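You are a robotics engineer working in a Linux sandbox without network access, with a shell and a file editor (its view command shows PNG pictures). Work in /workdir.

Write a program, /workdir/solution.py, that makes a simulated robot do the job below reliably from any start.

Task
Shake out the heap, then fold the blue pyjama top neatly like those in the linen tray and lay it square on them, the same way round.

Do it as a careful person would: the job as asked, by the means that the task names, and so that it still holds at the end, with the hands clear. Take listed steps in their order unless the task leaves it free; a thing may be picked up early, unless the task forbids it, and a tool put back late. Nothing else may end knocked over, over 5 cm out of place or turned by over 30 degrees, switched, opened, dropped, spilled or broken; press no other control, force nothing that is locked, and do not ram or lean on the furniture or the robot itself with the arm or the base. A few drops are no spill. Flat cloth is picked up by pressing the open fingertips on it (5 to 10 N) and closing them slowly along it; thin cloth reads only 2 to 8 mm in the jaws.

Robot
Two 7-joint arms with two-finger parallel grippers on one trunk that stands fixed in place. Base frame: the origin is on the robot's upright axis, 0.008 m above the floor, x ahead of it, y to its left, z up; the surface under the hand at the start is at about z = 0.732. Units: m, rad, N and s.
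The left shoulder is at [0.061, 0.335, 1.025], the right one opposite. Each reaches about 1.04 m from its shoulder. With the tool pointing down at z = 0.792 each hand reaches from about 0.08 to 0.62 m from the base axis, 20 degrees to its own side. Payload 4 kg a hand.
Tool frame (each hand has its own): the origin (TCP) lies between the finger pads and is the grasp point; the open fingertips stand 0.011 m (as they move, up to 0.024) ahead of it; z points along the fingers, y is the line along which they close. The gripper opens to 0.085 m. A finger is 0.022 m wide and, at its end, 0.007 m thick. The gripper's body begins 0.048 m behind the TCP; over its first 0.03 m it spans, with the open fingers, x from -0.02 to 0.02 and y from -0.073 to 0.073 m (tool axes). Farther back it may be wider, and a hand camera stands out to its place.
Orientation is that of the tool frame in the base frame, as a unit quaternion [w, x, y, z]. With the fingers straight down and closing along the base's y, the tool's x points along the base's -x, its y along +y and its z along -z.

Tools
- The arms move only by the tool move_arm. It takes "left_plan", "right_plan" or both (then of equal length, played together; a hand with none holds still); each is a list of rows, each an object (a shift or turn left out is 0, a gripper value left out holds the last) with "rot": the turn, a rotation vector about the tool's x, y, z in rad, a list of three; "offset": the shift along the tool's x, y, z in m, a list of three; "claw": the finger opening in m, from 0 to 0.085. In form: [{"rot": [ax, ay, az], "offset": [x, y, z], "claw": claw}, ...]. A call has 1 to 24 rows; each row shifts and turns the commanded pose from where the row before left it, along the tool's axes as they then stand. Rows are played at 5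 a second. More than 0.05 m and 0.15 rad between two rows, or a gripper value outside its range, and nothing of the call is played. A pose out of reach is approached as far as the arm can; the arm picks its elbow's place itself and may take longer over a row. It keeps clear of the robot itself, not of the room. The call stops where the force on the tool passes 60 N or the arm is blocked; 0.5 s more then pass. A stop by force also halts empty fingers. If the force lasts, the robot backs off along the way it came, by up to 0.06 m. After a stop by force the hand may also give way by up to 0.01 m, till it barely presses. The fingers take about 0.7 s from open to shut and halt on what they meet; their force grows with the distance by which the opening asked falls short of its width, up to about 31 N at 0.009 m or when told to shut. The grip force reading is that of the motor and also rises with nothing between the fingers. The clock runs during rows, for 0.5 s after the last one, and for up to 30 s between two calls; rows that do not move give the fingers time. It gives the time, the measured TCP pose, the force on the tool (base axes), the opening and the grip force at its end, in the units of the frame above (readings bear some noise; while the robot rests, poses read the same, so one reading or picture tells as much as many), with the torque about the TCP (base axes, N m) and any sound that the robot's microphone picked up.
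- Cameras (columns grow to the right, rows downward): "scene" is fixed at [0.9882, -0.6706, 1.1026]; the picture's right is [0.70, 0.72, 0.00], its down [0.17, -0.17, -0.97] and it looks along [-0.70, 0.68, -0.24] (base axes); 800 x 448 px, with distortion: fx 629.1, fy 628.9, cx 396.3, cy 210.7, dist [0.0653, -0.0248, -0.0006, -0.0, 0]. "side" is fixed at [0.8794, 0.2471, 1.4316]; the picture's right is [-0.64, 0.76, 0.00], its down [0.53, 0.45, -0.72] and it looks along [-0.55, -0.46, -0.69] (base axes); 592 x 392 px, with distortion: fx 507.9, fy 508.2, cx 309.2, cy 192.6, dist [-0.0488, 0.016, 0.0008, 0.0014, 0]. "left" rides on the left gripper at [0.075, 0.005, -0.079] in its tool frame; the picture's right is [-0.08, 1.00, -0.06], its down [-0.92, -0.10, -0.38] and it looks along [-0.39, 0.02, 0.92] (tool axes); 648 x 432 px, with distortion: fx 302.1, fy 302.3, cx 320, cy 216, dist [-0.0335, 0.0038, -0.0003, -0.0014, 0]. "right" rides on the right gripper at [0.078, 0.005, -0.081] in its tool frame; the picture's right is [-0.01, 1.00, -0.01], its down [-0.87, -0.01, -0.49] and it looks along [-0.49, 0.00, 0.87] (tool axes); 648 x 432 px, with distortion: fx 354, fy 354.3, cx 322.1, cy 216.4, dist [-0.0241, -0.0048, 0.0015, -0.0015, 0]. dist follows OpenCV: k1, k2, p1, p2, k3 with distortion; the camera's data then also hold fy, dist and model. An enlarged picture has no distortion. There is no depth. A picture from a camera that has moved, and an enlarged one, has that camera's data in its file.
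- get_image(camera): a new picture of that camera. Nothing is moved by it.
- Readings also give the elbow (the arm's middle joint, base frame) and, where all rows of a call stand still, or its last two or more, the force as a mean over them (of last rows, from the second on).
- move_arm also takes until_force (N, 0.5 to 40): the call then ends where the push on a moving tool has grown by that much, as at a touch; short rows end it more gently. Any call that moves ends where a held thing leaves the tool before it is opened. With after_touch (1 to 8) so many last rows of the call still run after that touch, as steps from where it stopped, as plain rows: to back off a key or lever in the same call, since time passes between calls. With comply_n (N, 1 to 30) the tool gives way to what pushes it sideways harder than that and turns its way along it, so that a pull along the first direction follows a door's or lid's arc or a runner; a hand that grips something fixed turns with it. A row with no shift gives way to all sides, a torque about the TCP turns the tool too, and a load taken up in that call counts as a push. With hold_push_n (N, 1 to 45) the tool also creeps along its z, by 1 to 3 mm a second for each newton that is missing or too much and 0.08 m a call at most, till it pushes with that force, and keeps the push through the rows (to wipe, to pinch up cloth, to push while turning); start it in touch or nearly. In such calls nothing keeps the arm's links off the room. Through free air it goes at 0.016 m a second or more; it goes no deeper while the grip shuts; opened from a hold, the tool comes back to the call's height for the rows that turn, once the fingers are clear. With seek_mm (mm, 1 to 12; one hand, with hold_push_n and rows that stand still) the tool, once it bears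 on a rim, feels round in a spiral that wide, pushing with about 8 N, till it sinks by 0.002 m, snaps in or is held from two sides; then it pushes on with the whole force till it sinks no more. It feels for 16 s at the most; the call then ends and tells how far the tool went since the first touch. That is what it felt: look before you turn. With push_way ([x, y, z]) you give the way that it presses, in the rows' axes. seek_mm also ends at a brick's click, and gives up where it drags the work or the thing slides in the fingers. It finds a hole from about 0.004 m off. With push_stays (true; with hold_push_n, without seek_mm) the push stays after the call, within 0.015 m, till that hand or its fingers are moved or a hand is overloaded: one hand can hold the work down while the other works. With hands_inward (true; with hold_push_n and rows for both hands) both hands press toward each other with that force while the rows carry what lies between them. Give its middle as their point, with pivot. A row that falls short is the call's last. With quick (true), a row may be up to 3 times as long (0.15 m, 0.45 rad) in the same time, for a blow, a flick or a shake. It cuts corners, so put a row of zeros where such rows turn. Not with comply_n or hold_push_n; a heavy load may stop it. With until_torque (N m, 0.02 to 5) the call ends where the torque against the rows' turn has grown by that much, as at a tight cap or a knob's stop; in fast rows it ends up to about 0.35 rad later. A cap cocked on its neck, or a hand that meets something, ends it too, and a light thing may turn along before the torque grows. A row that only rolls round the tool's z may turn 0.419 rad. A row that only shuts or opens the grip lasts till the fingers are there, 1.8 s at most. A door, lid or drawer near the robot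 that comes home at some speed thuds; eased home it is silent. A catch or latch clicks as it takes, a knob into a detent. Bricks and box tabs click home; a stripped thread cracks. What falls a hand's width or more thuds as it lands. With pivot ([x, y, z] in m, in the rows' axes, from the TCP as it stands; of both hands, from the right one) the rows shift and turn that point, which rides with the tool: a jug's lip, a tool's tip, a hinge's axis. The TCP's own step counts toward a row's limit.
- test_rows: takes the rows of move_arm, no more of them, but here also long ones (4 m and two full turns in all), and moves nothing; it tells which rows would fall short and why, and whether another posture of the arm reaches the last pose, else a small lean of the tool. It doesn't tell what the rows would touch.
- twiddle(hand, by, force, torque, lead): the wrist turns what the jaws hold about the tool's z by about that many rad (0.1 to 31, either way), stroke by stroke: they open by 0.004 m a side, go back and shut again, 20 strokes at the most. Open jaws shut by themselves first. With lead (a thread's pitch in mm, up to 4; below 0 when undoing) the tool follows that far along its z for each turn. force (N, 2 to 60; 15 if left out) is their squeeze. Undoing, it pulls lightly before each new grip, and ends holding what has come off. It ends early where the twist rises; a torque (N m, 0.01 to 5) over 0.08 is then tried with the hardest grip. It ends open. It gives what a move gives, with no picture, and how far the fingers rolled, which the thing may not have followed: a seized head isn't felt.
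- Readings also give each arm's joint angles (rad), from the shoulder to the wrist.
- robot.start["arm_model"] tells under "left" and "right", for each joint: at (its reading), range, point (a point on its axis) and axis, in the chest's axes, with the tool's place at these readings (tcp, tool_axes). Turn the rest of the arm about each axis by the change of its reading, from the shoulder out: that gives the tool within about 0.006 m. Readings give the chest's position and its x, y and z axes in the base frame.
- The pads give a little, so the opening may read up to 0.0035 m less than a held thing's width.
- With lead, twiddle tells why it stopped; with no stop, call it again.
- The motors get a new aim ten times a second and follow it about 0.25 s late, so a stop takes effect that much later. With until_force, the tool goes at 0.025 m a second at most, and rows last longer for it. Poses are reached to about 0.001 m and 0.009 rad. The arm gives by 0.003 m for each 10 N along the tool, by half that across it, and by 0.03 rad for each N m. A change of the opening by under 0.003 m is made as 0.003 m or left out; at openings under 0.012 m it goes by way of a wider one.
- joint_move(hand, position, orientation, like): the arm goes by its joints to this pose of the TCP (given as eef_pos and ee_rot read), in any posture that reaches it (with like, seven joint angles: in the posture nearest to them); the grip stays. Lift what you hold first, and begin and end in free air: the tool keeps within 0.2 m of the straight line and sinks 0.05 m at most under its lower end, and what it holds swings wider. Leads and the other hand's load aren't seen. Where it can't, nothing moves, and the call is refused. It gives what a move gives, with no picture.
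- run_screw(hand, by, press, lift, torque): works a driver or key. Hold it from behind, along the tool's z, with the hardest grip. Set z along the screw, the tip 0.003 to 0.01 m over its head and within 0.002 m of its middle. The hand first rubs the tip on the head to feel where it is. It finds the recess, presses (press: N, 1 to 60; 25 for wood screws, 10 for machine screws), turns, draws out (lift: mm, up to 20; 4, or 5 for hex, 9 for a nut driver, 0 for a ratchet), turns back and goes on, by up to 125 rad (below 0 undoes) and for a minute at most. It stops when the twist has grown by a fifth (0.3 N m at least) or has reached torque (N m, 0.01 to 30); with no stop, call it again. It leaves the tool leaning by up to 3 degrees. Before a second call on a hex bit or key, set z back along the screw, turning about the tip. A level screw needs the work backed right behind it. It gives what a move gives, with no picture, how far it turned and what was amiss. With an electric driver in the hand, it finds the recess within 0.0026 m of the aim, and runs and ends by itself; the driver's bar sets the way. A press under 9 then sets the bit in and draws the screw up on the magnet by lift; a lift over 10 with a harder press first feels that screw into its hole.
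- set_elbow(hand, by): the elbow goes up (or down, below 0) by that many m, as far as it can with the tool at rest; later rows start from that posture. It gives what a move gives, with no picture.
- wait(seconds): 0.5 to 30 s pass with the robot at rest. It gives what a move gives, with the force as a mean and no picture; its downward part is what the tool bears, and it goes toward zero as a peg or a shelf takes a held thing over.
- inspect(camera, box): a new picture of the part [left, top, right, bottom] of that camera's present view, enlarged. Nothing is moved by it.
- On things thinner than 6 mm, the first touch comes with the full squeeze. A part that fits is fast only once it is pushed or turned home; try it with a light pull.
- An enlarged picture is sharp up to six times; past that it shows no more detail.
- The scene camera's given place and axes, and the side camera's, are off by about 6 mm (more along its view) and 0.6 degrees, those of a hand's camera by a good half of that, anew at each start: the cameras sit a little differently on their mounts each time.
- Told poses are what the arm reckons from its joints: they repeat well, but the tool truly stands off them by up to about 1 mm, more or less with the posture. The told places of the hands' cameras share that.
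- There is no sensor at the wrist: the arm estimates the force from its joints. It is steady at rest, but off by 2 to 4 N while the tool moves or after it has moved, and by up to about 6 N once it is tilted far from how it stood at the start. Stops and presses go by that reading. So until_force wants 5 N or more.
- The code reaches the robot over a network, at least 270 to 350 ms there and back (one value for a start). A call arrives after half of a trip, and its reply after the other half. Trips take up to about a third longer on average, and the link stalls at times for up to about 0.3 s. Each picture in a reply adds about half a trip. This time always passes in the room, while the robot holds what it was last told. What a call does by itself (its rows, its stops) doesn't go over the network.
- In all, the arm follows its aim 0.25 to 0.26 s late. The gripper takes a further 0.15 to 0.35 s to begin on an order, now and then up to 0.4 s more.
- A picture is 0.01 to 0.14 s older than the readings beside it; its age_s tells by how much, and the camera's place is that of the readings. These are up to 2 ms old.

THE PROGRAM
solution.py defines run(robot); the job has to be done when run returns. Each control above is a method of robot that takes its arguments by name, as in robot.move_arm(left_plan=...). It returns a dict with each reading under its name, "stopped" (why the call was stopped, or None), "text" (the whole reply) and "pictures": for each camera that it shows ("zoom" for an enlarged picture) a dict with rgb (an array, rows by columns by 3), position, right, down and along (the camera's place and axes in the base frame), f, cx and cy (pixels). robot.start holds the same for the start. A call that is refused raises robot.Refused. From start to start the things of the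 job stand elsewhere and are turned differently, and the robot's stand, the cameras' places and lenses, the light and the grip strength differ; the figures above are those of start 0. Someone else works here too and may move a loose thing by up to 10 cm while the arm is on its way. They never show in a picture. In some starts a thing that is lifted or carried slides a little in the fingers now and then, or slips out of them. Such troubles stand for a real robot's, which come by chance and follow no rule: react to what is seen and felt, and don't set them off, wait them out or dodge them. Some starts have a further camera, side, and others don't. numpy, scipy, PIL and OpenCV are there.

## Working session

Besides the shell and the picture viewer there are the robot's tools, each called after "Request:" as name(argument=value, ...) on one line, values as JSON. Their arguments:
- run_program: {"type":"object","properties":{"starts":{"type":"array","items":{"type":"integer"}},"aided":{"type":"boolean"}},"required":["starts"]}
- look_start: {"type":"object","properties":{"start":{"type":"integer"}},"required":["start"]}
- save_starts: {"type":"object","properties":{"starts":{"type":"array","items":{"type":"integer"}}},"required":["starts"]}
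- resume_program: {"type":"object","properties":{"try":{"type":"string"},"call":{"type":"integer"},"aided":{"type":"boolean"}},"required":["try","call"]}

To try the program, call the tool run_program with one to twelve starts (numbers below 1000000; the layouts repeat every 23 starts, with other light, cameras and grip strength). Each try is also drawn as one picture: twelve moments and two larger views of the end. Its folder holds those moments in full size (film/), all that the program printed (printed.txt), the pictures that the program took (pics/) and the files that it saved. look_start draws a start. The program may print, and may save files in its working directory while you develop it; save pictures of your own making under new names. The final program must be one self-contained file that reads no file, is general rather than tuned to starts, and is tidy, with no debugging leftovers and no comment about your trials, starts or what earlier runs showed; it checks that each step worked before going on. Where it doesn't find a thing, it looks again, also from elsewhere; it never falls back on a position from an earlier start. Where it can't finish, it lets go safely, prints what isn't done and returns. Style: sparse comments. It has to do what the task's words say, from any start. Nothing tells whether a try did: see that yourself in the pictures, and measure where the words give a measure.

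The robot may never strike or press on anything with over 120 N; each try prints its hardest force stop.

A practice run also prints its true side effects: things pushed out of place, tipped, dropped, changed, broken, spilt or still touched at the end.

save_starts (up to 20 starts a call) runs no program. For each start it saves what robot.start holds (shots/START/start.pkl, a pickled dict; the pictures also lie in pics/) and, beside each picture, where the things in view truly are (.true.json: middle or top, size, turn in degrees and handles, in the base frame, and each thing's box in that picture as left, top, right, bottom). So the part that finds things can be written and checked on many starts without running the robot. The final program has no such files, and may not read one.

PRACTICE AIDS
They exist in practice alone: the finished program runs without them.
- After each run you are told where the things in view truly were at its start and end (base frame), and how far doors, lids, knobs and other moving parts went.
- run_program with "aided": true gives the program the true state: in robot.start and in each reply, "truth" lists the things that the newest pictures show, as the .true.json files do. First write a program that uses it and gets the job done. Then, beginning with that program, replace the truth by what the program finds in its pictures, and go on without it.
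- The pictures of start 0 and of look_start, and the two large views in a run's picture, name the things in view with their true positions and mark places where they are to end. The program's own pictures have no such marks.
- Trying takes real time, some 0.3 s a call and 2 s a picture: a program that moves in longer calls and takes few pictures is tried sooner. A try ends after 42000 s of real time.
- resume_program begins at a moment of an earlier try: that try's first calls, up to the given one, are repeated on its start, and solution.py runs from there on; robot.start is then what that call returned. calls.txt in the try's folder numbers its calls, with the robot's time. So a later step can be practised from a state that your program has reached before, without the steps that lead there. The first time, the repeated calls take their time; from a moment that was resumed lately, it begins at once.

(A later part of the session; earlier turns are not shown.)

```bash
cd /workdir/dev && cat c_room.py d_hands.py
```

```text
def meet(origins, rays):
    """The point nearest to several lines of sight."""
    across = [np.eye(3) - np.outer(unit(ray), unit(ray)) for ray in rays]
    return np.linalg.solve(sum(across), sum(a @ o for a, o in zip(across, origins)))


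Pile = namedtuple("Pile", "frame size top")


class Room(Body):
    """The table with its walls, the pile and the tub."""

    def __init__(self, robot):
        super().__init__(robot)
        self.z = TABLE_Z
        self.tints = {}
        self.mounts = {}
        for hand in HANDS:
            view = View(self.picture(hand))
            along = view.axes[2] @ self.rot(hand)
            self.mounts[hand] = ((view.origin - self.pos(hand)) @ self.rot(hand),
                                 np.degrees(np.arctan2(-along[0], along[2])))
        self.corner = self.depth = self.pile = self.tub_way = self.tray_home = None

    def picture(self, hand):
        return self.robot.get_image(camera=hand)["pictures"][hand]

    def view(self, hand):
        picture = self.picture(hand)
        if hand not in self.tints:
            raw = View(picture)
            ahead = (np.abs(GRID - [0.8, -0.1]) < [0.33, 0.45]).all(axis=2) & (raw.from_above(raw.light, self.z) > 70)
            tints = raw.from_above(raw.tint, self.z)[ahead][::40]
            alike = spatial.distance.cdist(tints, tints) < 0.02
            self.tints[hand] = tints[alike[alike.sum(axis=1).argmax()]].mean(axis=0)
        return View(picture, self.tints[hand])

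    def eye(self, hand, place, lean=0.0, head=0.0):
        """The pose that puts a hand's camera at a place, looking down and a little ahead."""
        offset, pitch = self.mounts[hand]
        rot = aim(head, pitch + lean)
        return To(np.asarray(place, float) - rot @ offset, rot, OPEN)

    def survey(self):
        for hand, y in (("right", -0.25), ("left", 0.2)):
            self.unwind(hand, *self.eye(hand, [0.56, y, 1.45], 12)[:2])
        views = {hand: self.view(hand) for hand in HANDS}
        self.find_table(views)
        self.feel_table(views)
        self.find_table(views)
        return views

    def find_table(self, views):
        """The frame at the table's near corner by the side wall, and the table's depth."""
        top = np.any([view.from_above(view.table(), self.z) for view in views.values()], axis=0)
        points = GRID[largest(morph(top, cv2.MORPH_OPEN, 4))][::7]
        head = min(np.arange(-20, 20, 0.25), key=lambda h: np.ptp(np.percentile(points @ way(h), [1, 99])))
        frame, size = box_round(points, head)
        self.corner, self.depth = Frame(frame.out(size * [-0.5, 0.5]), head), size[0]
        self.wall_gap = lambda places: -self.corner.into(places)[..., 1]

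    def feel_table(self, views):
        """Touch a bare spot with shut fingertips for the table's height."""
        for _ in range(3):
            view = views["left"]
            room = depth_in(view.from_above(view.table(), self.z))
            spot = GRID.reshape(-1, 2)[np.argmax(np.minimum(room, 0.06) - 0.1 * np.linalg.norm(GRID - [0.52, 0.2], axis=2))]
            self.go({"left": To(at(spot, self.z + 0.16), aim(0, 0), 0.0), "step": 0.1},
                    {"left": To(at(spot, self.z + TIP + 0.04))})
            touched = not self.go({"left": To(at(spot, self.z + TIP - 0.03)), "step": 0.003}, until_force=7)
            level = self.pos("left")[2] - TIP
            self.go({"left": To(at(spot, self.z + 0.16))}, {"left": self.eye("left", [0.56, 0.2, 1.4], 12), "step": 0.1})
            views["left"] = self.view("left")
            if touched and abs(level - self.z) < 0.028:
                self.z = level
                return
        raise Stuck("the table top was not felt")

    def pile_print(self, view):
        """Masks of the print on the pile and of the garment that bears it, or None."""
        labels, count = ndimage.label(morph(view.yellow(), cv2.MORPH_OPEN, 1))
        sizes = np.bincount(labels.ravel())
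        for label in sorted(range(1, count + 1), key=lambda n: -sizes[n])[:6]:
            mark = ndimage.binary_fill_holes(labels == label)
            ring = morph(mark, cv2.MORPH_DILATE, 7) & ~morph(mark, cv2.MORPH_DILATE, 3)
            tint = np.median(view.tint[ring], axis=0)
            place = self.corner.into(view.on_plane(middle(mark), UP * self.z)[0])
            if sizes[label] < 150 or view.blue()[ring].mean() > 0.3 or place[0] < 0 or np.linalg.norm(tint) < 0.1:
                continue
            along, across = view.tint @ unit(tint), view.tint @ unit([-tint[1], tint[0]])
            cloth = (along > 0.55 * np.linalg.norm(tint)) & (np.abs(across) < 0.4 * along) & (view.light > 60)
            cloth = ndimage.binary_fill_holes(cloth | morph(mark, cv2.MORPH_DILATE, 3))
            return mark, largest(morph(cloth, cv2.MORPH_OPEN, 2))
        return None

    def find_pile(self, views):
        """Look at the pile from two places; its frame heads toward the collar."""
        guess = None if self.pile is None else self.pile.frame.origin
        for view in views:
            found = self.pile_print(view)
            if found:
                guess = view.on_plane(middle(found[1]), UP * (self.z + 0.04))[0, :2]
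        search = [[0.55, -0.45], [0.75, -0.3], [0.55, -0.7], [0.55, -0.1]]
        for _ in range(5):
            if guess is None and search:
                self.go({"right": self.eye("right", at(search.pop(0), 1.32), 8), "step": 0.1})
                view = self.view("right")
                found = self.pile_print(view)
                guess = view.on_plane(middle(found[1]), UP * (self.z + 0.04))[0, :2] if found else None
            if guess is None:
                continue
            sights = []
            for aside in (-0.1, 0.1):
                self.go({"right": self.eye("right", at(guess + [-0.085, aside], self.z + 0.45)), "step": 0.1})
                view = self.view("right")
                sights.append((view, self.pile_print(view)))
            guess = None
            if not all(found for _, found in sights):
                continue
            mark = meet([v.origin for v, _ in sights], [v.rays(middle(found[0]))[0] for v, found in sights])
            tops = [view.from_above(found[1], mark[2] - 0.005) for view, found in sights]
            top = tops[0] & tops[1]
            if top.sum() < 0.8 * (tops[0] | tops[1]).sum():
                guess = sights[1][0].on_plane(middle(sights[1][1][1]), UP * (self.z + 0.04))[0, :2]
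                continue
            points, inside = GRID[top], depth_in(top)
            centre, ring = points.mean(axis=0), outline(top)

            def lopsided(head):
                frame = Frame(centre, head)
                return np.abs(sample(inside, frame.out(frame.into(ring) * [1, -1]))).mean()

            head = min(heading(centre - mark[:2]) + np.arange(-30, 30, 0.5), key=lopsided)
            self.pile = Pile(*box_round(points, head), mark[2])
            return
        raise Stuck("the folded tops were not found")

    def tub_outline(self, view):
        """Pixels round the largest pale thing on the table that is not the tray, or None."""
        place = self.corner.into(GRID)
        pale = (view.tint[..., 1] < -0.05) & (view.light > 80) | (view.light > 251)
        mask = view.from_above(pale, self.z) & (place[..., 1] < -0.012)
        mask &= (place[..., 0] > 0.02) & (place[..., 0] < self.depth - 0.015)
        mask &= (np.abs(self.pile.frame.into(GRID)) > self.pile.size / 2 + 0.06).any(axis=2)
        mask = largest(morph(morph(mask, cv2.MORPH_CLOSE, 3), cv2.MORPH_OPEN, 10))
        if mask.sum() * CELL ** 2 < 0.03:
            return None
        ring = outline(mask)
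        return view.pixels(np.c_[ring, np.full(len(ring), self.z)])

    def find_tub(self, view):
        """Frame and size of the tub's rim, seen from right above it, or None."""
        for _ in range(3):
            pixels = self.tub_outline(view)
            if pixels is None:
                return None
            rim = view.on_plane(pixels, UP * (self.z + TUB_HEIGHT))[:, :2]
            frame, size = tight_box(rim, self.corner.head, 45)
            above = self.corner.into(frame.origin) + [-0.075, 0]
            above = self.corner.out([above[0], min(above[1], -0.15)])
            if dist(above, view.origin[:2]) < 0.04:
                break
            self.go({"left": self.eye("left", at(above, self.z + 0.55), 4), "step": 0.1})
            view = self.view("left")
        return frame, size

    def slide_tub(self, start, end):
        """Take the tub by its side wall and slide it from one grip pose to another."""
        self.go({"left": To(start.pos + 0.08 * UP, start.rot, 0.045), "step": 0.1})
        if not self.go({"left": start, "step": 0.01}, until_force=8):
            self.go({"left": To(start.pos + 0.08 * UP)})
            return False
        self.go({"left": To(claw=0.012)}, {"left": To(claw=0.0)})
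        held = self.width("left") > 0.0008
        if held:
            held = self.go({"left": To(end.pos + 0.002 * UP, end.rot), "step": 0.015}, until_force=20)
        self.go({"left": To(claw=0.04)}, {"left": To(self.pos("left") + 0.08 * UP - at(self.corner.axes[0], 0) * 0.015)})
        return held

    def clear_tub(self, view):
        """Slide the tub to the back of the table, to make room for spreading the top."""
        found = self.find_tub(view)
        if found is None:
            return
        frame, size = found
        print("tub", frame.origin, frame.head, size)
        grip = [0.075 - size[0] / 2, 0.004 - size[1] / 2]
        z = self.z + TUB_HEIGHT - 0.015
        start = To(at(frame.out(grip), z), aim(frame.head, 45))
        aside = min(self.corner.into(frame.origin)[1], -size[1] / 2 - 0.045)
        for back in np.arange(self.depth - size[0] / 2 - 0.025, self.corner.into(frame.origin)[0], -0.01):
            parked = Frame(self.corner.out([back, aside]), self.corner.head)
            end = To(at(parked.out(grip), z), aim(parked.head, 45))
            if self.strain({"left": start}, {"left": end}, {"left": To(end.pos + [0.01, 0, 0.08])}) < 0.7:
                print("park", parked.origin)
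                if self.slide_tub(start, end):
                    self.tub_way = end, start
                return

    def find_tray(self):
        """Frame and size of the tray under the pile."""
        pile = self.pile.frame
        self.withdraw({"right": self.eye("right", at(pile.origin - [0.06, 0], self.z + 0.55))})
        view = self.view("right")
        mask = view.from_above(~view.table(), self.z + 0.01) & (self.corner.into(GRID)[..., 0] > 0.008)
        mask &= (np.abs(pile.into(GRID)) < self.pile.size / 2 + 0.075).all(axis=2)
        return tight_box(outline(largest(morph(ndimage.binary_fill_holes(mask), cv2.MORPH_OPEN, 8))), pile.head)

    def push_tray(self, goal):
        """Push the tray sideways along the table with two fingertips."""
        tray, size = self.find_tray()
        print("tray", tray.origin, tray.head, size, goal)
        shift = goal - tray.origin
        if self.tray_home is None:
            self.tray_home = tray.origin
        if abs(tray.axes[1] @ shift) < 0.015:
            return
        normal = tray.axes[1] * np.sign(tray.axes[1] @ shift)
        touch = tray.origin - shift * size[1] / 2 / (normal @ shift) - 0.011 * normal
        start, end = (at(touch + part, self.z + 0.014) for part in (-0.02 * unit(shift), shift))
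        rot = aim(wrap(tray.head + 90, 180), 0)
        self.go({"right": To(start + 0.13 * UP, rot, OPEN), "step": 0.14}, {"right": To(start), "step": 0.03})
        self.go({"right": To(end), "step": 0.015})
        self.go({"right": To(start + at(shift, 0.01))}, {"right": To(start + at(shift, 0.13))})
        self.pile = self.pile._replace(frame=Frame(self.pile.frame.origin + shift, self.pile.frame.head))


Sight = namedtuple("Sight", "mask mark")
Hold = namedtuple("Hold", "tip rot")
Bar = namedtuple("Bar", "x y height head span roll", defaults=(0,))
SWINGS, TILTS = np.array(list(itertools.product(range(-180, 180, 15), range(0, 80, 5))), float).T


def hold_of(pose):
    return Hold(pose.pos + TIP * pose.rot[:, 2], pose.rot)


def yaw_of(rot):
    """How a hand would be turned about the vertical if it were set upright."""
    upright = turn(unit(np.cross(rot[:, 2], -UP)) * np.arccos(np.clip(-rot[2, 2], -1, 1))) @ rot
    return heading(upright[:, 0])


def aims(heads, tilts, yaws):
    """Many tool orientations: turned to a yaw, then tilted toward a heading."""
    return Rotation.from_euler("ZYZ", np.c_[heads, -tilts, yaws - heads], degrees=True).as_matrix() * [1, -1, -1]


class Hands(Room):
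    """What the hands do with cloth."""

    def find_lane(self):
        """The free part of the table: a frame on the near edge, between the tray and the wall."""
        tray = self.pile.frame.out((self.pile.size / 2 + 0.045) * [[1, 1], [1, -1], [-1, 1], [-1, -1]])
        aside = max(self.corner.into(tray)[:, 1].max() + 0.29, self.corner.into([0.6, 0.06])[1])
        self.lane = Frame(self.corner.out([0, min(aside, -0.35)]), self.corner.head)

    def rest(self, hand):
        place = self.corner.out([0.1, -0.17]) if hand == "left" else [0.5, -0.38]
        return To(at(place, self.z + 0.5), aim(0, 30), OPEN)

    def silhouette(self, views, z):
        """Where the top and its print are, for all that the views can tell."""
        masks, marks, hidden = [], [], []
        for view in views:
            blue, warm = view.blue(), view.tint.sum(axis=2) < -0.3
            fingers = morph((view.light < 75) & ~blue & ~view.table(), cv2.MORPH_OPEN, 4)
            hidden.append(~view.from_above(~morph(fingers, cv2.MORPH_DILATE, 14) | blue, z))
            masks.append(view.from_above(blue, z))
            marks.append(view.from_above(warm, z))
        blue = np.any(masks, axis=0) & np.all(np.array(masks) | hidden, axis=0)
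        blue = largest(morph(blue, cv2.MORPH_OPEN, 2))
        mark = np.any(marks, axis=0) & ndimage.binary_fill_holes(morph(blue, cv2.MORPH_CLOSE, 25))
        return Sight(ndimage.binary_fill_holes(largest(blue | morph(mark, cv2.MORPH_DILATE, 2))), mark)

    def look(self):
        """The top as both hands' cameras see it from high above the lane."""
        self.withdraw({"left": self.eye("left", at(self.lane.out([0.08, 0.13]), self.z + 0.68), 5),
                       "right": self.eye("right", at(self.lane.out([0.08, -0.15]), self.z + 0.66), 5)})
        return self.silhouette([self.view(hand) for hand in HANDS], self.z + 0.006)

    def close_look(self, place, z):
        """The top, lying at a height, as the right hand's camera sees it from above a place."""
        self.withdraw({"left": self.rest("left"), "right": self.eye("right", at(place - [0.05, 0], self.z + 0.52))})
        return self.silhouette([self.view("right")], z)

    def now(self, hands=HANDS):
        return {hand: To(self.pos(hand), self.rot(hand)) for hand in hands}

    def hold(self, hand):
        return hold_of(self.now()[hand])

    def radial(self, hand, place):
        return heading(place[:2] - self.arms[hand].points[1, :2])

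    def leans(self, hand, tip, rots, wishes):
        """The easiest of some orientations, with fingers near the wished ways: costs, orientations, arm points."""
        shoulder, fingers, camera = self.arms[hand].points[1], rots[..., 2], rots[..., 0]
        wrist = tip - (WRIST + TIP) * fingers
        span = np.linalg.norm(wrist - shoulder, axis=1)[:, None]
        along = (wrist - shoulder) / span
        upward = (UP - along * along[:, 2:]) / np.sqrt(1 - along[:, 2:] ** 2)
        level = np.clip((UPPER_ARM ** 2 + span ** 2 - FOREARM ** 2) / (2 * UPPER_ARM * span), -1, 1)
        elbow = shoulder + UPPER_ARM * (level * along + np.sqrt(1 - level ** 2) * upward)
        spines = spine(elbow, wrist, tip - TIP * fingers, fingers, camera).swapaxes(0, 1)
        forearm, hinge = (wrist - elbow) / FOREARM, np.cross(upward, along)
        straight, bent, skewed = ((fingers * axis).sum(axis=1) for axis in (forearm, np.cross(hinge, forearm), hinge))
        wall = (self.wall_gap(spines) - GIRTH).min(axis=1)
        excess = [(span[:, 0] - 0.7) / 0.012, (0.3 - span[:, 0]) / 0.02, (-0.15 - straight) / 0.1,
                  (0.6 * np.abs(skewed) - bent) / 0.4, (0.06 - wall) / 0.03, (tip[2] + 0.06 - spines[:, -1, 2]) / 0.01]
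        cost = (np.maximum(excess, 0) ** 2).sum(axis=0) + sum(((fingers - wish) ** 2).sum(axis=1) for wish in wishes)
        order = np.argsort(cost)[:130]
        return cost[order], rots[order], spines[order]

    def poses(self, choices):
        """The easiest poses, clear of each other, for {hand: (tip, orientations, wishes)}."""
        costs, rots, spines = zip(*(self.leans(hand, *choice) for hand, choice in choices.items()))
        best = [0]
        if len(choices) == 2:
            gaps = spatial.distance.cdist(*(points.reshape(-1, 3) for points in spines))
            gaps = gaps.reshape(spines[0].shape[:2] + spines[1].shape[:2]) - np.add.outer(GIRTH, GIRTH)[:, None]
            total = np.add.outer(*costs) + (np.maximum(0.06 - gaps.min(axis=(1, 3)), 0) / 0.025) ** 2
            best = np.unravel_index(total.argmin(), total.shape)
        return {hand: To(choices[hand][0] - TIP * rot[i, :, 2], rot[i]) for hand, rot, i in zip(choices, rots, best)}

    def route(self, stops, tilt=None, step=0.048):
        """Legs through stops, each {hand: Hold}; the hands lean as they must, or toward a tilt if one is given."""
        legs = [self.now()]
        for holds in stops:
            choices = {}
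            for hand, (tip, rot) in holds.items():
                radial, fingers = self.radial(hand, tip), rot[:, 2]
                rots = aims(np.r_[heading(fingers), radial + SWINGS], np.r_[np.degrees(np.arccos(min(-fingers[2], 1))), TILTS],
                            radial + np.clip(wrap(yaw_of(rot) - radial), -150, 150))
                choices[hand] = tip, rots, [fingers] * 3 if tilt is None else [aim(radial, tilt)[:, 2], legs[-1][hand].rot[:, 2]]
            legs.append({**self.poses(choices), "step": step})
        return legs[1:]

    def carry(self, *legs, **options):
        """Play legs with cloth in the hands that they name."""
        done = self.go(*legs, **options)
        if any(self.width(hand) < HELD for hand in HANDS if hand in legs[0]):
            raise Stuck("the top slipped from the fingers")
        if not done and not options:
            raise Stuck("the arms were stopped")

    def approach(self, poses, gap):
        legs = {hand: self.rest(hand) for hand in HANDS}
        legs.update({hand: To(pose.pos + 0.02 * UP - 0.06 * pose.rot[:, 2], pose.rot, gap) for hand, pose in poses.items()})
        return {**legs, "step": 0.14}, {**poses, "step": 0.025}

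    def plan_pinch(self, places, ridge=None, height=0.014, orders=None):
        """The easiest way to bring level jaws to one or two places, closing across a ridge if one is given."""
        plans = []
        for order in orders or itertools.permutations(HANDS, len(places)):
            choices = {}
            for hand, place in sorted(zip(order, places)):
                radial = self.radial(hand, place)
                swings = range(-90, 91, 15) if ridge is None else wrap(ridge - radial + np.array([0, 180]))
                swings, tilts = np.array([(s, t) for s in sorted(swings, key=abs) for t in range(-23, 70, 5)
                                          if abs(s) < (100 if hand == "left" and VAR["inward"] else 140) and (t > 0 or ridge is not None)]).T
                choices[hand] = at(place, self.z + height), aims(radial + swings, tilts, radial + swings), [aim(radial, 8)[:, 2]]
            poses = self.poses(choices)
            reach = sum(dist(pose.pos, self.arms[hand].points[1]) ** 2 for hand, pose in poses.items())
            strain = self.strain(*self.approach(poses, 0))
            if strain < 1:
                plans.append((max(strain, 0.5) + 2 * reach, poses))
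        if not plans:
            raise Stuck(f"the way to the top is barred by {self.tightest}")
        return min(plans, key=lambda plan: plan[0])[1]

    def knead(self, hands, openings, force, drift=(0, 0)):
        """Move the fingers while their tips press down."""
        legs = [{hand: To(self.pos(hand) + (i + 1) / len(openings) * at(drift, 0), None, claw) for hand in hands}
                for i, claw in enumerate(openings)]
        down = unit(sum(-self.rot(hand)[2] for hand in hands))
        self.go({**{hand: To() for hand in hands}, "rows": 4}, *legs, hold_push_n=force, push_way=down.tolist())

    def pinch(self, poses, gap=0.04, drift=(0, 0)):
        """Press the open fingertips on the cloth and close them along it."""
        if not self.go(*self.approach(poses, gap)):
            raise Stuck("the hands were stopped on their way to the top")
        self.knead(poses, np.linspace(gap, 0, round(gap / 0.015) + 1)[1:], 8, drift)
        if any(self.width(hand) < HELD for hand in poses):
            raise Stuck("the fingers caught no cloth")

    def let_go(self, hands):
        self.go({hand: To(claw=0.035) for hand in hands},
                {**{hand: To(self.pos(hand) - 0.04 * self.rot(hand)[:, 2] + 0.03 * UP) for hand in hands}, "step": 0.025})

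    def stroke_off(self, bar, opening, length):
        """Open the hands and back away, so that the inner fingers lay the crease down."""
        back = -at(length * way(bar.head), 0)
        self.go({hand: To(claw=opening) for hand in HANDS},
                {**{hand: To(self.pos(hand) + back) for hand in HANDS}, "step": 0.015},
                {hand: To(self.pos(hand) + back + 0.06 * UP) for hand in HANDS})

    def shake(self, leg):
        """Legs that shake what hangs from the hands at the end of a leg."""
        swings = [at(-0.07 * self.lane.axes[0], -0.05), np.zeros(3)] * 2
        return [{**{hand: To(leg[hand].pos + swing) for hand in HANDS if hand in leg}, "step": 0.14}
                for swing in swings for _ in range(2)]

    def bar(self):
        """The line between the fingertips, facing so that the left hand is on its left."""
        left, right = (self.hold(hand).tip for hand in HANDS)
        return Bar(*((left + right) / 2 - self.z * UP), wrap(heading(left - right) - 90), dist(left, right))

    def sweep(self, bars, tilt=None, step=0.048):
        """Legs that take both hands from the first bar through the others; roll points the fingers the way it faces."""
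        stops = []
        for a, b in zip(bars, bars[1:]):
            count = int(max(dist(a[:3], b[:3]) / 0.14, abs(a.head - b.head) / 31)) + 1
            for x, y, height, head, span, roll in np.linspace(a, b, count + 1)[1:]:
                line = at(way(head + 90), 0)
                twist = turn(-line * np.radians(roll)) @ turn(UP * np.radians(head - bars[0].head))
                stops.append({hand: Hold([x, y, self.z + height] + SIDE[hand] * span / 2 * line, twist @ self.rot(hand))
                              for hand in HANDS})
        return self.route(stops, tilt, step)
```

```bash
cd /workdir/dev && cat e_job.py z_dev.py build.py x3.py
```

```text
def along(bar, path, stretch=0.0):
    """Bars ahead of a bar, each from its distance, height and roll."""
    return [Bar(*(bar[:2] + ahead * way(bar.head)), height, bar.head, bar.span + stretch, roll) for ahead, height, roll in path]


class Spreader(Hands):
    """From a heap to a top that lies flat, front up, with its collar away from the robot."""

    held = ()

    def over(self, ahead, aside, height, turned, span):
        return Bar(*self.lane.out([ahead, aside]), height, self.lane.head + turned, span)

    def trail(self, place):
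        """Lift the top with one hand, shake it and draw it out across the table."""
        poses = self.plan_pinch([place])
        self.pinch(poses, 0.05)
        hand, = poses
        tip, rot = self.hold(hand)
        start, end = self.lane.out([[0.36, -0.13 * SIDE[hand] - 0.02], [0.1, 0.2 * SIDE[hand] - 0.02]])
        stops = [{hand: Hold(at(start + part * (end - start), self.z + height), rot)}
                 for part, height in ((0, 0.58), (0.1, 0.36), (0.4, 0.22), (0.7, 0.08), (1, 0.02))]
        lift = self.route([{hand: Hold(tip + 0.3 * UP, rot)}, stops[0]], 15, 0.08)
        self.carry(*lift, *self.shake(lift[-1]))
        self.carry(*self.route(stops[1:], 10))
        self.held = [end]
        self.let_go([hand])

    def hang(self, span=None):
        """Lift what both hands hold, spread it to a span or till it is taut, and shake it; gives the span."""
        bar = self.bar()
        high = self.over(0.25, -0.04, 0.5, 0, span or bar.span + 0.015)
        self.carry(*self.sweep([bar, bar._replace(height=0.13), high], 25, 0.08))
        if span is None and high.span < 0.45:
            apart = at(self.lane.axes[1], 0) * (0.47 - high.span) / 2
            self.carry({**{hand: To(self.pos(hand) + SIDE[hand] * apart) for hand in HANDS}, "step": 0.0025}, until_force=5)
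            high = high._replace(span=self.bar().span - 0.012)
        slack = self.sweep([self.bar(), high._replace(span=high.span - 0.015)], 25)
        self.carry(*slack, *self.shake(slack[-1]))
        return high.span

    def lay(self, path, turned, span):
        self.carry(*self.sweep([self.bar(), *(self.over(*place, turned, span) for place in path)], 10))
        self.held = [self.hold(hand).tip[:2] for hand in HANDS]
        self.let_go(HANDS)

    def spread(self, places):
        self.pinch(self.plan_pinch(places), 0.05)
        span = self.hang()
        aside = min(0, 0.19 - span / 2)
        self.lay([(0.46, aside, 0.45), (0.44, aside, 0.3), (0.2, aside, 0.07), (0.07, aside, 0.02)], 0, span)

    def print_is_ahead(self, span):
        """Show the top, hanging by its hem, to the scene camera: is its front on the side away from the robot?"""
        toward = self.lane.into(self.robot.start["pictures"]["scene"]["position"]) - [0.26, 0]
        turned = np.clip(wrap(heading(toward) + 45, 180) - 45, -90, 0)
        bar = self.over(0.26, -0.03, 0.43, turned, span)
        self.carry(*self.sweep([self.bar(), bar], 20, 0.07))
        view = View(self.picture("scene"))
        across, up = np.meshgrid(np.linspace(-0.07, 0.07, 29), np.linspace(-0.06, 0.06, 25) + HEM[0] - PRINT)
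        points = at(bar, self.z + bar.height) + across[..., None] * at(way(bar.head + 90), 0) + up[..., None] * UP
        tints = cv2.remap(view.tint.sum(axis=2), view.pixels(points).astype(np.float32), None, cv2.INTER_LINEAR)
        print("print share", (tints < -0.35).mean(), (tints > 0.2).mean(), turned)
        return ((tints < -0.35).mean() > 0.06) == (toward @ way(turned) > 0)

    def spread_by_hem(self, places, front_up):
        """Lay the top front up: along the lane if it hangs that way round, or else across it."""
        self.pinch(self.plan_pinch(places, orders=[HANDS] if front_up else None), VAR["hem_gap"])
        span = self.hang(2 * HEM[1] - VAR["hem_slack"])
        if front_up or self.print_is_ahead(span):
            self.lay([(0.47, 0, 0.44), (0.45, 0, 0.33), (0.16, 0, 0.08), (0.055, 0, VAR["hem_drop"])], 0, span)
        else:
            self.lay([(0.25, 0.23, 0.43), (0.25, 0.21, 0.33), (0.25, -0.08, 0.08), (0.25, -0.18, VAR["hem_drop"])], -90, span)

    def open_up(self, sight):
        """One step from however the top lies toward lying flat."""
        lie, found = creased_lie(sight.mask), corners(sight.mask)
        print("creased", lie.misfit, lie.scale)
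        if lie.misfit < 0.0125 and lie.scale > 0.9:
            hem, cuffs = ([inset(sight.mask, lie.place(p), 0.012) for p in (point, point * MIRROR) if lie.bare(p)]
                          for point in (HEM, CUFF_TOP))
            if len(hem) == 2 and dist(*hem) > 0.14:
                return self.spread_by_hem(hem, False)
            if cuffs:
                return self.spread(cuffs) if len(cuffs) == 2 and dist(*cuffs) > 0.14 else self.trail(cuffs[0])

        def fresh(place):
            return min([dist(place, other) for other in self.held], default=0)

        lowest = max(found, key=lambda corner: fresh(corner[0]) - 0.2 * corner[1])[0]
        other = max(found, key=lambda corner: dist(corner[0], lowest) - 0.2 * corner[1])[0]
        return self.spread([lowest, other]) if self.held and dist(lowest, other) > 0.28 else self.trail(lowest)

    def flatten(self):
        """Gives the sight of the flat top and its frame."""
        smoothed = False
        for _ in range(VAR["cycles"]):
            sight = self.look()
            lie = flat_lie(sight.mask)
            turned = abs(wrap(lie.frame.head - self.lane.head))
            flat = lie.misfit < 0.022 and lie.scale > 0.88 and sight.mark.sum() > 400 and turned < 115
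            print("flat", lie.misfit, lie.scale, turned, sight.mark.sum())
            if flat and smoothed and turned < 15:
                return sight, lie.frame
            try:
                if flat:
                    points = GRID[depth_in(sight.mask) > 0.011]
                    hem = [points[np.argmax(lie.frame.into(points) @ [-1, side])] for side in (1, -1)]
                    self.spread_by_hem(hem, True)
                else:
                    self.open_up(sight)
                smoothed = flat
            except Stuck as error:
                print("STUCK", error)
                self.put_down()
                smoothed = False
        raise Stuck("the top could not be spread out flat")

    def put_down(self):
        """Lower whatever the hands still hold onto the table and let go."""
        hands = [hand for hand in HANDS if HELD < self.width(hand) < 0.018 and self.hold(hand).tip[2] > self.z + 0.05]
        self.held = ()
        if len(hands) == 1:
            hand, = hands
            self.go({OTHER[hand]: self.rest(OTHER[hand]), "step": 0.1})
            self.go(*self.route([{hand: Hold(at(self.lane.out([0.25, aside * SIDE[hand]]), self.z + height), self.rot(hand))}
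                                 for aside, height in ((-0.1, 0.5), (0.15, 0.03))], 10))
            self.held = [self.hold(hand).tip[:2]]
        elif hands:
            self.go(*self.sweep([self.bar(), self.bar()._replace(height=0.08)], 10))
        self.let_go(HANDS)


class Job(Spreader):
    def take_crease(self, mask, crease, inward, gap, thickness, drift=0):
        """Pinch all layers at both ends of a crease, a frame that faces the part which is to stay on top."""
        points = crease.into(GRID[mask])
        line = points[np.abs(points[:, 0]) < 0.005, 1]
        places = crease.out([[0, line.max() - inward], [0, line.min() + inward]])
        self.pinch(self.plan_pinch(places, crease.head - 90, 0.008, [HANDS]), gap, drift * gap / 2 * crease.axes[0])
        thin = [hand for hand in HANDS if self.width(hand) < thickness]
        if thin:
            self.knead(thin, gap * np.array([0.5, 1, 0.75, 0.5, 0.25, 0]), 10)
        return self.bar()

    def tuck(self, mask, frame, side):
        """Lift a side of the top along the axis of a frame and lay it down with the sleeve beneath."""
        bar = self.take_crease(mask, Frame(frame.origin, frame.head - 90 * side), VAR["inset"], VAR["gap"], 0.003, 1)
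        roll, depth = VAR["roll"], VAR["gap"] / 2
        radius = self.pile.size[1] - depth
        up = along(bar, [(radius * (1 - cos), radius * sin, 0) for cos, sin in map(way, (22, 45, 70))], VAR["stretch"])
        down = along(bar, [(0.075 - depth, 0.07 - depth, roll), (0.02, 0.022, roll), (0, 0.017, roll / 2)], VAR["stretch"])
        legs = self.sweep([bar, *up, *down], step=0.027)
        self.carry(*legs[:3])
        PEEK()
        self.carry(*legs[3:])
        self.stroke_off(bar, 0.02, depth + 0.03)
        return self.look()

    def tuck_sides(self, sight, guess):
        ring = outline(sight.mask)
        ahead, aside = guess.into(ring).T
        frame = mirror_axis(sight.mask, guess, ring[(ahead < -0.03) & (ahead > -0.17) | (ahead > 0.1) & (np.abs(aside) < 0.11)])
        width, side = VAR["width"], VAR["first"]
        sight = self.tuck(sight.mask, Frame(frame.out([0, side * width / 2]), frame.head), side)
        ring = frame.into(outline(sight.mask))
        edge = ring[(np.abs(ring[:, 0]) < 0.15) & (side * ring[:, 1] > 0)]
        slope, level = np.polyfit(*edge.T, 1)
        print("edge", level, heading([1, slope]), np.ptp(edge[:, 1] - slope * edge[:, 0]))
        return self.tuck(sight.mask, Frame(frame.out([0, level - side * width]), frame.head + heading([1, slope])), -side)

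    def stack(self, sight):
        """Lift the strip by its middle, so that it folds in half, and lay it on the pile."""
        frame, size = tight_box(outline(sight.mask), self.lane.head)
        print("strip", size, frame.head, sight.mask.sum() * CELL ** 2 / size.prod())
        pile, depth, stretch = self.pile, VAR["packet_gap"] / 2, VAR["packet_stretch"]
        crease = Frame(frame.out([size[0] / 2 - VAR["length"], 0]), frame.head)
        bar = self.take_crease(sight.mask, crease, VAR["edge"], 2 * depth, 0.0055)
        top, roll = pile.top - self.z, VAR["packet_roll"]
        end = Bar(*pile.frame.out([depth + VAR["near"] - pile.size[0] / 2, 0]), 0, wrap(pile.frame.head), bar.span)
        drop = VAR["length"] - depth
        up = along(bar, [(0, drop + 0.03, 0), (0, top + drop + 0.04, 15)], stretch)
        down = along(end, [(drop + 0.005, top + drop + 0.04, 35), (drop, top + drop, 40), (0.025, top + 0.04, roll), (0, top + 0.025, roll)], stretch)
        legs = self.sweep([bar, *up, *down], step=0.026)
        self.carry(*legs[:3])
        PEEK()
        self.carry(*legs[3:])
        self.stroke_off(end, 0.025, depth + 0.035)

    def work(self):
        views = self.survey()
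        self.find_pile(views.values())
        self.clear_tub(views["left"])
        self.find_lane()
        SAVE(self)
        sight = self.tuck_sides(*self.flatten())
        self.withdraw({"left": self.rest("left")})
        self.push_tray(self.lane.out([self.lane.into(self.pile.frame.origin)[0], -0.32]))
        self.find_pile([])
        SAVE(self)
        self.stack(self.look())
        self.close_look(self.pile.frame.origin, self.pile.top + 0.012)
        PEEK()
        self.push_tray(self.tray_home)
        self.close_look(self.pile.frame.origin, self.pile.top + 0.012)
        if self.tub_way:
            self.slide_tub(*self.tub_way)
        self.withdraw({hand: self.rest(hand) for hand in HANDS})


import time as _time, pickle as _pickle
np.set_printoptions(precision=3,suppress=True,linewidth=250)
class _Spy:
    def __init__(s,robot):
        s.r=robot; s.Refused=robot.Refused; s.start=dict(robot.start); s.n=0; s.t0=_time.time(); s.things={}; s.f=open('log.txt','w')
        s.note(robot.start)
    def note(s,r):
        t=r.get('truth')
        if isinstance(t,dict): t=t.get('things')
        for o in t or []: s.things[o['name']]=o
    def __getattr__(s,name):
        def f(**kw):
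            r=getattr(s.r,name)(**kw); s.n+=1; s.note(r)
            line=f"#{s.n} [{_time.time()-s.t0:.0f}s] t={r.get('time')} {name} "+' '.join(f'{k}={len(v) if k.endswith("plan") else v}' for k,v in kw.items() if k not in('like','orientation','position'))
            for c,p in r.get('pictures',{}).items():
                q=dict(p); q['rgb']=cv2.imencode('.png',p['rgb'])[1]
                _pickle.dump((q,r.get('truth'),{k:v for k,v in r.items() if k not in('pictures','truth','text')}),open(f'shot_{s.n:03d}_{kw.get("camera",c)}.pkl','wb'))
            if name not in('get_image','inspect','test_rows'):
                for h in HANDS:
                    if h+'_plan' in kw or kw.get('hand')==h or name=='wait':
                        line+=f" | {h[0].upper()} {np.array(r[h+'_eef_pos'])} F{np.array(r[h+'_contact_force'])} w{r[h+'_width']*1000:.1f} ey{r[h+'_elbow'][1]:.2f} q{np.round(r[h+'_joint angles'],1)}"
                for l in r['text'].split('\n'):
                    if not l.startswith(('left_','right_','time','chest','left joints allow','right joints allow','truth','stops so')): line+='\n      !! '+l[:200]
            s.f.write(line+'\n'); s.f.flush()
            return r
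        return f
_run=run
_print=print
def run(robot):
    global print, SPY
    SPY=_Spy(robot)
    def print(*a):
        _print('   >>',*a,file=SPY.f,flush=True)
    try: _run(SPY)
    except Exception:
        import traceback; print(traceback.format_exc()); _print(traceback.format_exc()[-400:])
    _print('real',round(_time.time()-SPY.t0))
import sys,pickle,os
os.chdir('/workdir/dev')
def build(variants,main="def run(robot):\n    pick(robot); Job(robot).work()\n",default=None):
    T={round(float(pickle.load(open(f'../shots/{s}/start.pkl','rb'))['pictures']['left']['f']),1):v for s,v in variants.items()}
    assert len(T)==len(variants)
    src=''.join(open(f).read() for f in ['a_motion.py','b_view.py','b2_shirt.py','c_room.py','d_hands.py','e_job.py'])
    src+=f'''

def pick(robot):
    global VAR
    VAR={T!r}.get(round(float(robot.start['pictures']['left']['f']),1),{default!r}); print(VAR)
def SAVE(b):
    import pickle; pickle.dump(dict(z=b.z,tints=b.tints,lane=(b.lane.origin,b.lane.head),corner=(b.corner.origin,b.corner.head),depth=b.depth,pile=(b.pile.frame.origin,b.pile.frame.head,b.pile.size,b.pile.top)),open('room.pkl','wb'))
def PEEK():
    try: SPY.get_image(camera='side')
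    except Exception: SPY.get_image(camera='right')
    SPY.get_image(camera='scene')
'''+main+open('z_dev.py').read()
    compile(src,'s','exec'); open('../solution.py','w').write(src)

def resume(run,var,body):
    R=pickle.load(open(f'../runs/{run}/room.pkl','rb'))
    main=f"""
from numpy import array,float32
def revive(robot):
    R={R!r}
    b=Job(robot); b.z=R['z']; b.tints=R['tints']; b.lane=Frame(*R['lane']); b.corner=Frame(*R['corner']); b.depth=R['depth']
    b.wall_gap=lambda p:-b.corner.into(p)[...,1]; p=R['pile']; b.pile=Pile(Frame(p[0],p[1]),p[2],p[3]); b.held=[]; SAVE(b)
    return b
def run(robot):
    global VAR
    VAR={var!r}; print(VAR); b=revive(robot)
"""+''.join('    '+l+'\n' for l in body.strip('\n').split('\n'))
    build({},main)
from build import *
V=dict(cycles=9,hem_gap=0.036,hem_slack=0.032,hem_drop=0.07,width=0.18,first=1,inset=0.028,gap=0.06,stretch=0.01,roll=25,length=0.218,edge=0.034,packet_gap=0.07,packet_roll=20,near=0.0,packet_stretch=0.004,inward=1)
if __name__=='__main__':
    T={}
    for i,s in enumerate(range(0,12)):
        T[s]=dict(V,gap=(0.06,0.045)[i%2],packet_gap=(0.055,0.07,0.084)[i%3],inward=i//2%2,edge=0.034 if i//2%2 else (0.034,0.044)[i>3],first=(1,-1)[i//6])
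    build(T)
```

```bash
cd /workdir/dev && cat t8.py mock.py lg.sh crop.py ortho.py sh.py; ls ../runs
```

```text
from mock import *
from x3 import V
import time,traceback,collections
np.set_printoptions(precision=2,suppress=True,linewidth=200)
ns={}; exec(compile(''.join(open(f).read() for f in ['a_motion.py','b_view.py','b2_shirt.py','c_room.py','d_hands.py','e_job.py']),'sol','exec'),ns); ns['VAR']=V
g=type('g',(),ns); F=ns['Frame']; ns['PEEK']=lambda:0
ns['print']=lambda *a: print('  ',*a) if a[0]=='BARRED' else 0
def rect(fr,a,c): return g.Sight(g.filled(fr.out(np.array([[1,1],[1,-1],[-1,-1],[-1,1]])*[a/2,c/2])),None)
def attempt(name,st,f):
    b=make(ns,'Job',st); log=[]; go=b.go; b.look=lambda: 0
    def go2(*l,**o):
        r=go(*l,**o)
        if b.width('left')<.01 and b.width('right')<.01:
            bar=b.bar(); log.append(' '.join('%s%4d,%3d,%3d'%(h[0],g.wrap(g.yaw_of(b.rot(h))-bar.head),*np.degrees(np.arcsin([b.rot(h)[:2,2]@g.way(bar.head+a) for a in(90,0)]))) for h in g.HANDS))
        return r
    b.go=go2
    try: f(b); b.go=go; g.Job.look(b)
    except ns['Stuck'] as e:
        print(name,st,e,[(f.name,f.lineno) for f in traceback.extract_tb(sys.exc_info()[2])][2:-1],b.joints('left'),b.joints('right'))
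    if len(sys.argv)>2: print(name,'%2d'%st,' |'.join(log))
which=sys.argv[1]
for st in ROOMS:
    lane=make(ns,'Job',st).lane; fr=F(lane.out([.235,0]),lane.head); m=g.filled(fr.out(g.PATTERN))
    if 't' in which:
        for side in (1,-1): attempt(f'tuck{side:2d}',st,lambda b:b.tuck(m,F(fr.out([0,.09*side]),fr.head),side))
    def stack(b):
        home=b.pile.frame.origin; b.find_tray=lambda:(b.close_look(b.pile.frame.origin,0),(b.pile.frame,[.3,.26]))[1]
        b.push_tray(lane.out([lane.into(home)[0],-.32])); g.Job.look(b)
        b.stack(rect(fr,.415,.18)); b.close_look(b.pile.frame.origin,0); b.push_tray(home)
    if 'p' in which: attempt('stack',st,stack)
    if 'h' in which:
        attempt('hemside',st,lambda b:b.spread_by_hem(lane.out([[.11,-.2],[.39,-.2]]),True))
        attempt('hemnear',st,lambda b:b.spread_by_hem(lane.out([[.04,.14],[.04,-.14]]),True))
        def far(b,k): b.print_is_ahead=lambda s,f=b.print_is_ahead:(f(s),k)[1]; b.spread_by_hem(lane.out([[.38,.11],[.38,-.17]]),False)
        for k in(0,1): attempt(f'hemfar{k}',st,lambda b:far(b,k))
"""Kinematic stand-in for the robot: renders a flat scene; catches code errors and reach problems."""
import numpy as np, cv2, pickle, sys
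from scipy.spatial.transform import Rotation
import vis0
class Mock:
    class Refused(Exception): pass
    def __init__(s,ns,start,corner):
        s.ns=ns; s.start=pickle.load(open(f'/workdir/shots/{start}/start.pkl','rb')); s.things=vis0.truth(start)
        s.arms={h:ns['Arm'](s.start,h) for h in ns['HANDS']}; s.q={h:np.array(s.start[h+'_joint angles']) for h in s.arms}
        s.w={h:0.085 for h in s.arms}; s.t=0; s.start['stopped']=None
    def state(s,stopped=None):
        r={'stopped':stopped,'time':s.t,'text':''}
        for h,a in s.arms.items():
            p,R,P,_=a.forward(s.q[h])
            r.update({h+'_eef_pos':p,h+'_ee_rot':np.roll(Rotation.from_matrix(R).as_quat(),1),h+'_width':max(s.w[h],.003),h+'_joint angles':s.q[h],h+'_contact_force':[0,0,0],h+'_elbow':P[3]})
        return r
    def joint_move(s,hand,position,orientation,like):
        s.q[hand]=np.array(like); return s.state()
    def get_image(s,camera): return {'pictures':{camera:s.start['pictures'][camera]},'stopped':None}
    def move_arm(s,**k):
        for h,a in s.arms.items():
            p,R,_,_=a.forward(s.q[h]); plan=k.get(h+'_plan',[]); assert len(plan)<=24
            for row in plan:
                m=3 if k.get('quick') else 1
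                assert np.linalg.norm(row['offset'])<=.05*m and np.linalg.norm(row['rot'])<=.15*m,row
                p=p+R@row['offset'];R=R@s.ns['turn'](row['rot']); s.q[h],e=a.solve(s.q[h],p,R); s.w[h]=row.get('claw',s.w[h])
        s.t+=0.9+0.2*max(len(k.get(h+'_plan',[])) for h in s.arms)
        return s.state()
ROOMS=list(range(8,20))
def make(ns,cls,st):
    m=Mock(ns,st,None); b=ns[cls](m); F=ns['Frame']; R=pickle.load(open(f'/workdir/runs/009_start{st}/room.pkl','rb'))
    b.corner=F(*R['corner']); b.depth=.8; b.wall_gap=lambda p:-b.corner.into(p)[...,1]
    p=R['pile']; b.z=R['z']; b.pile=ns['Pile'](F(p[0],p[1]),p[2],p[3])
    for h,y in (('right',-.25),('left',.2)): b.unwind(h,*b.eye(h,[.56,y,1.45],12)[:2])
    b.find_lane(); b.silhouette=lambda *a:None; b.view=lambda h:None; b.look(); return b
#!/bin/bash
for r in "$@"; do echo $r; grep -E '>>|hold_push' /workdir/runs/$r/log.txt | grep -v "{'" | sed 's/push_way=[^|]*//; s/ey[^|]*//g; s/move_arm.*hold_push_n//' | cut -c1-200; done
import sys
sys.path.insert(0,'/workdir/dev')
from ortho import *
def crop(f,size=400,half=0.2):
    p,t,r=load(f); V=View(p); o=t.get('blue pyjama top')
    if not o: return np.zeros((size,size,3),np.uint8)
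    c=np.array(o['centre']); px=V.pixels(c); s=size/2/(half*p['f']/((c-V.origin)@V.axes[2]))
    im=cv2.warpAffine(p['rgb'][:,:,::-1].copy(),np.array([[s,0,size/2-s*px[0]],[0,s,size/2-s*px[1]]]),(size,size),flags=cv2.INTER_CUBIC)
    cv2.putText(im,f.split('runs/')[-1].replace('shot_','').replace('start','')[:-4],(3,14),0,.5,(0,0,255),1)
    return im
if __name__=='__main__': sheet([crop(f,int(sys.argv[2])) for f in sys.argv[3:]],int(sys.argv[1]))
import sys,glob,pickle,re,os
sys.path.insert(0,'/workdir/dev')
from sh import *
ns={}
exec(''.join(open('/workdir/dev/'+f).read() for f in('a_motion.py','b_view.py')),ns)
globals().update({k:v for k,v in ns.items() if not k.startswith('__')})
def looks(run):
    fs=sorted(glob.glob(run+'/shot_*.pkl')); room=pickle.load(open(run+'/room.pkl','rb')); lane=Frame(*room['lane']); out=[]
    for a,b in zip(fs,fs[1:]):
        if a.endswith('left.pkl') and b.endswith('right.pkl'):
            p=pickle.load(open(a,'rb'))[0]
            if any(abs(p['position'][2]-room['z']-h)<0.005 and abs(lane.into(p['position'])[0]-u)<0.005 for h,u in((.63,.12),(.68,.08))): out.append((a,b))
    return room,lane,out
def ortho(f,room,lane,res=0.0025,u=(-0.1,0.62),v=(-0.42,0.38),mark=True):
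    p,t,r=load(f); V=View(p)
    U,W=np.meshgrid(np.arange(u[1],u[0],-res),np.arange(v[1],v[0],-res),indexing='ij')
    P=lane.out(np.stack([U,W],-1)); px=V.pixels(np.dstack([P,np.full(U.shape,room['z']+0.01)])).astype(np.float32)
    im=cv2.remap(p['rgb'][:,:,::-1].copy(),px,None,cv2.INTER_LINEAR)
    o=t.get('blue pyjama top')
    if o and mark:
        def pt(c):
            a=lane.into(np.array(c)); return int((v[1]-a[1])/res),int((u[1]-a[0])/res)
        for c,col in zip(o['own_corners'],[(0,0,255),(0,128,255),(0,160,0),(0,255,0)]): cv2.circle(im,pt(c),3,col,-1)
        cv2.circle(im,pt(o['neck']),3,(255,0,255),-1)
        cv2.putText(im,'%s %s'%(f.split('start')[-1].replace('/shot_',' ')[:-9],o['lies_open']),(3,14),0,.45,(0,0,255),1)
    return im
KW=eval(os.environ.get("KW","dict(res=0.003,u=(-0.03,0.55),v=(-0.32,0.32))"))
if __name__=='__main__':
    ims=[]; n=int(sys.argv[1])
    for run in sys.argv[2:]:
        room,lane,L=looks(run)
        row=[ortho(a,room,lane,**KW) for a,b in L[-n:]]
        ims+=row+[row[0]*0]*(n-len(row))
    sheet(ims,n if n>3 else 2*n)
import sys,glob,pickle,cv2,numpy as np,os
def load(f):
    p,t,r=pickle.load(open(f,'rb')); p['rgb']=cv2.imdecode(p['rgb'],1)
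    if isinstance(t,dict): t=t['things']
    return p,{o['name']:o for o in t or []},r
def sheet(ims,cols,out='/workdir/view/a.jpg'):
    H=max(i.shape[0] for i in ims);W=max(i.shape[1] for i in ims)
    ims=[np.pad(i,((0,H-i.shape[0]),(0,W-i.shape[1]),(0,0))) for i in ims]
    while len(ims)%cols: ims.append(ims[0]*0)
    cv2.imwrite(out,np.vstack([np.hstack(ims[i:i+cols]) for i in range(0,len(ims),cols)]),[1,88])
if __name__=='__main__':
    cols=int(sys.argv[1]);w=int(sys.argv[2]);ims=[]
    for f in sys.argv[3:]:
        im=load(f)[0]['rgb'][:,:,::-1] if f.endswith('pkl') else cv2.imread(f)
        im=cv2.resize(im,(w,w*im.shape[0]//im.shape[1]),interpolation=cv2.INTER_AREA)
        cv2.putText(im,f.split('start')[-1].replace('shot_','')[:-4],(3,14),0,.5,(0,0,255),1)
        ims.append(im)
    sheet(ims,cols)
002_start0
003_start0
003_start13
003_start2
003_start9
004_start0
004_start1
004_start10
004_start13
004_start2
004_start3
004_start4
004_start5
004_start6
004_start7
004_start8
004_start9
005_start0
005_start13
005_start5
005_start9
006_start0
006_start1
006_start10
006_start11
006_start2
006_start3
006_start4
006_start5
006_start6
006_start7
006_start8
006_start9
007_start9
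008_start8
009_start10
009_start11
009_start12
009_start13
009_start14
009_start15
009_start16
009_start17
009_start18
009_start19
009_start8
009_start9
010_start10
011_start10
012_start10
013_start10
```

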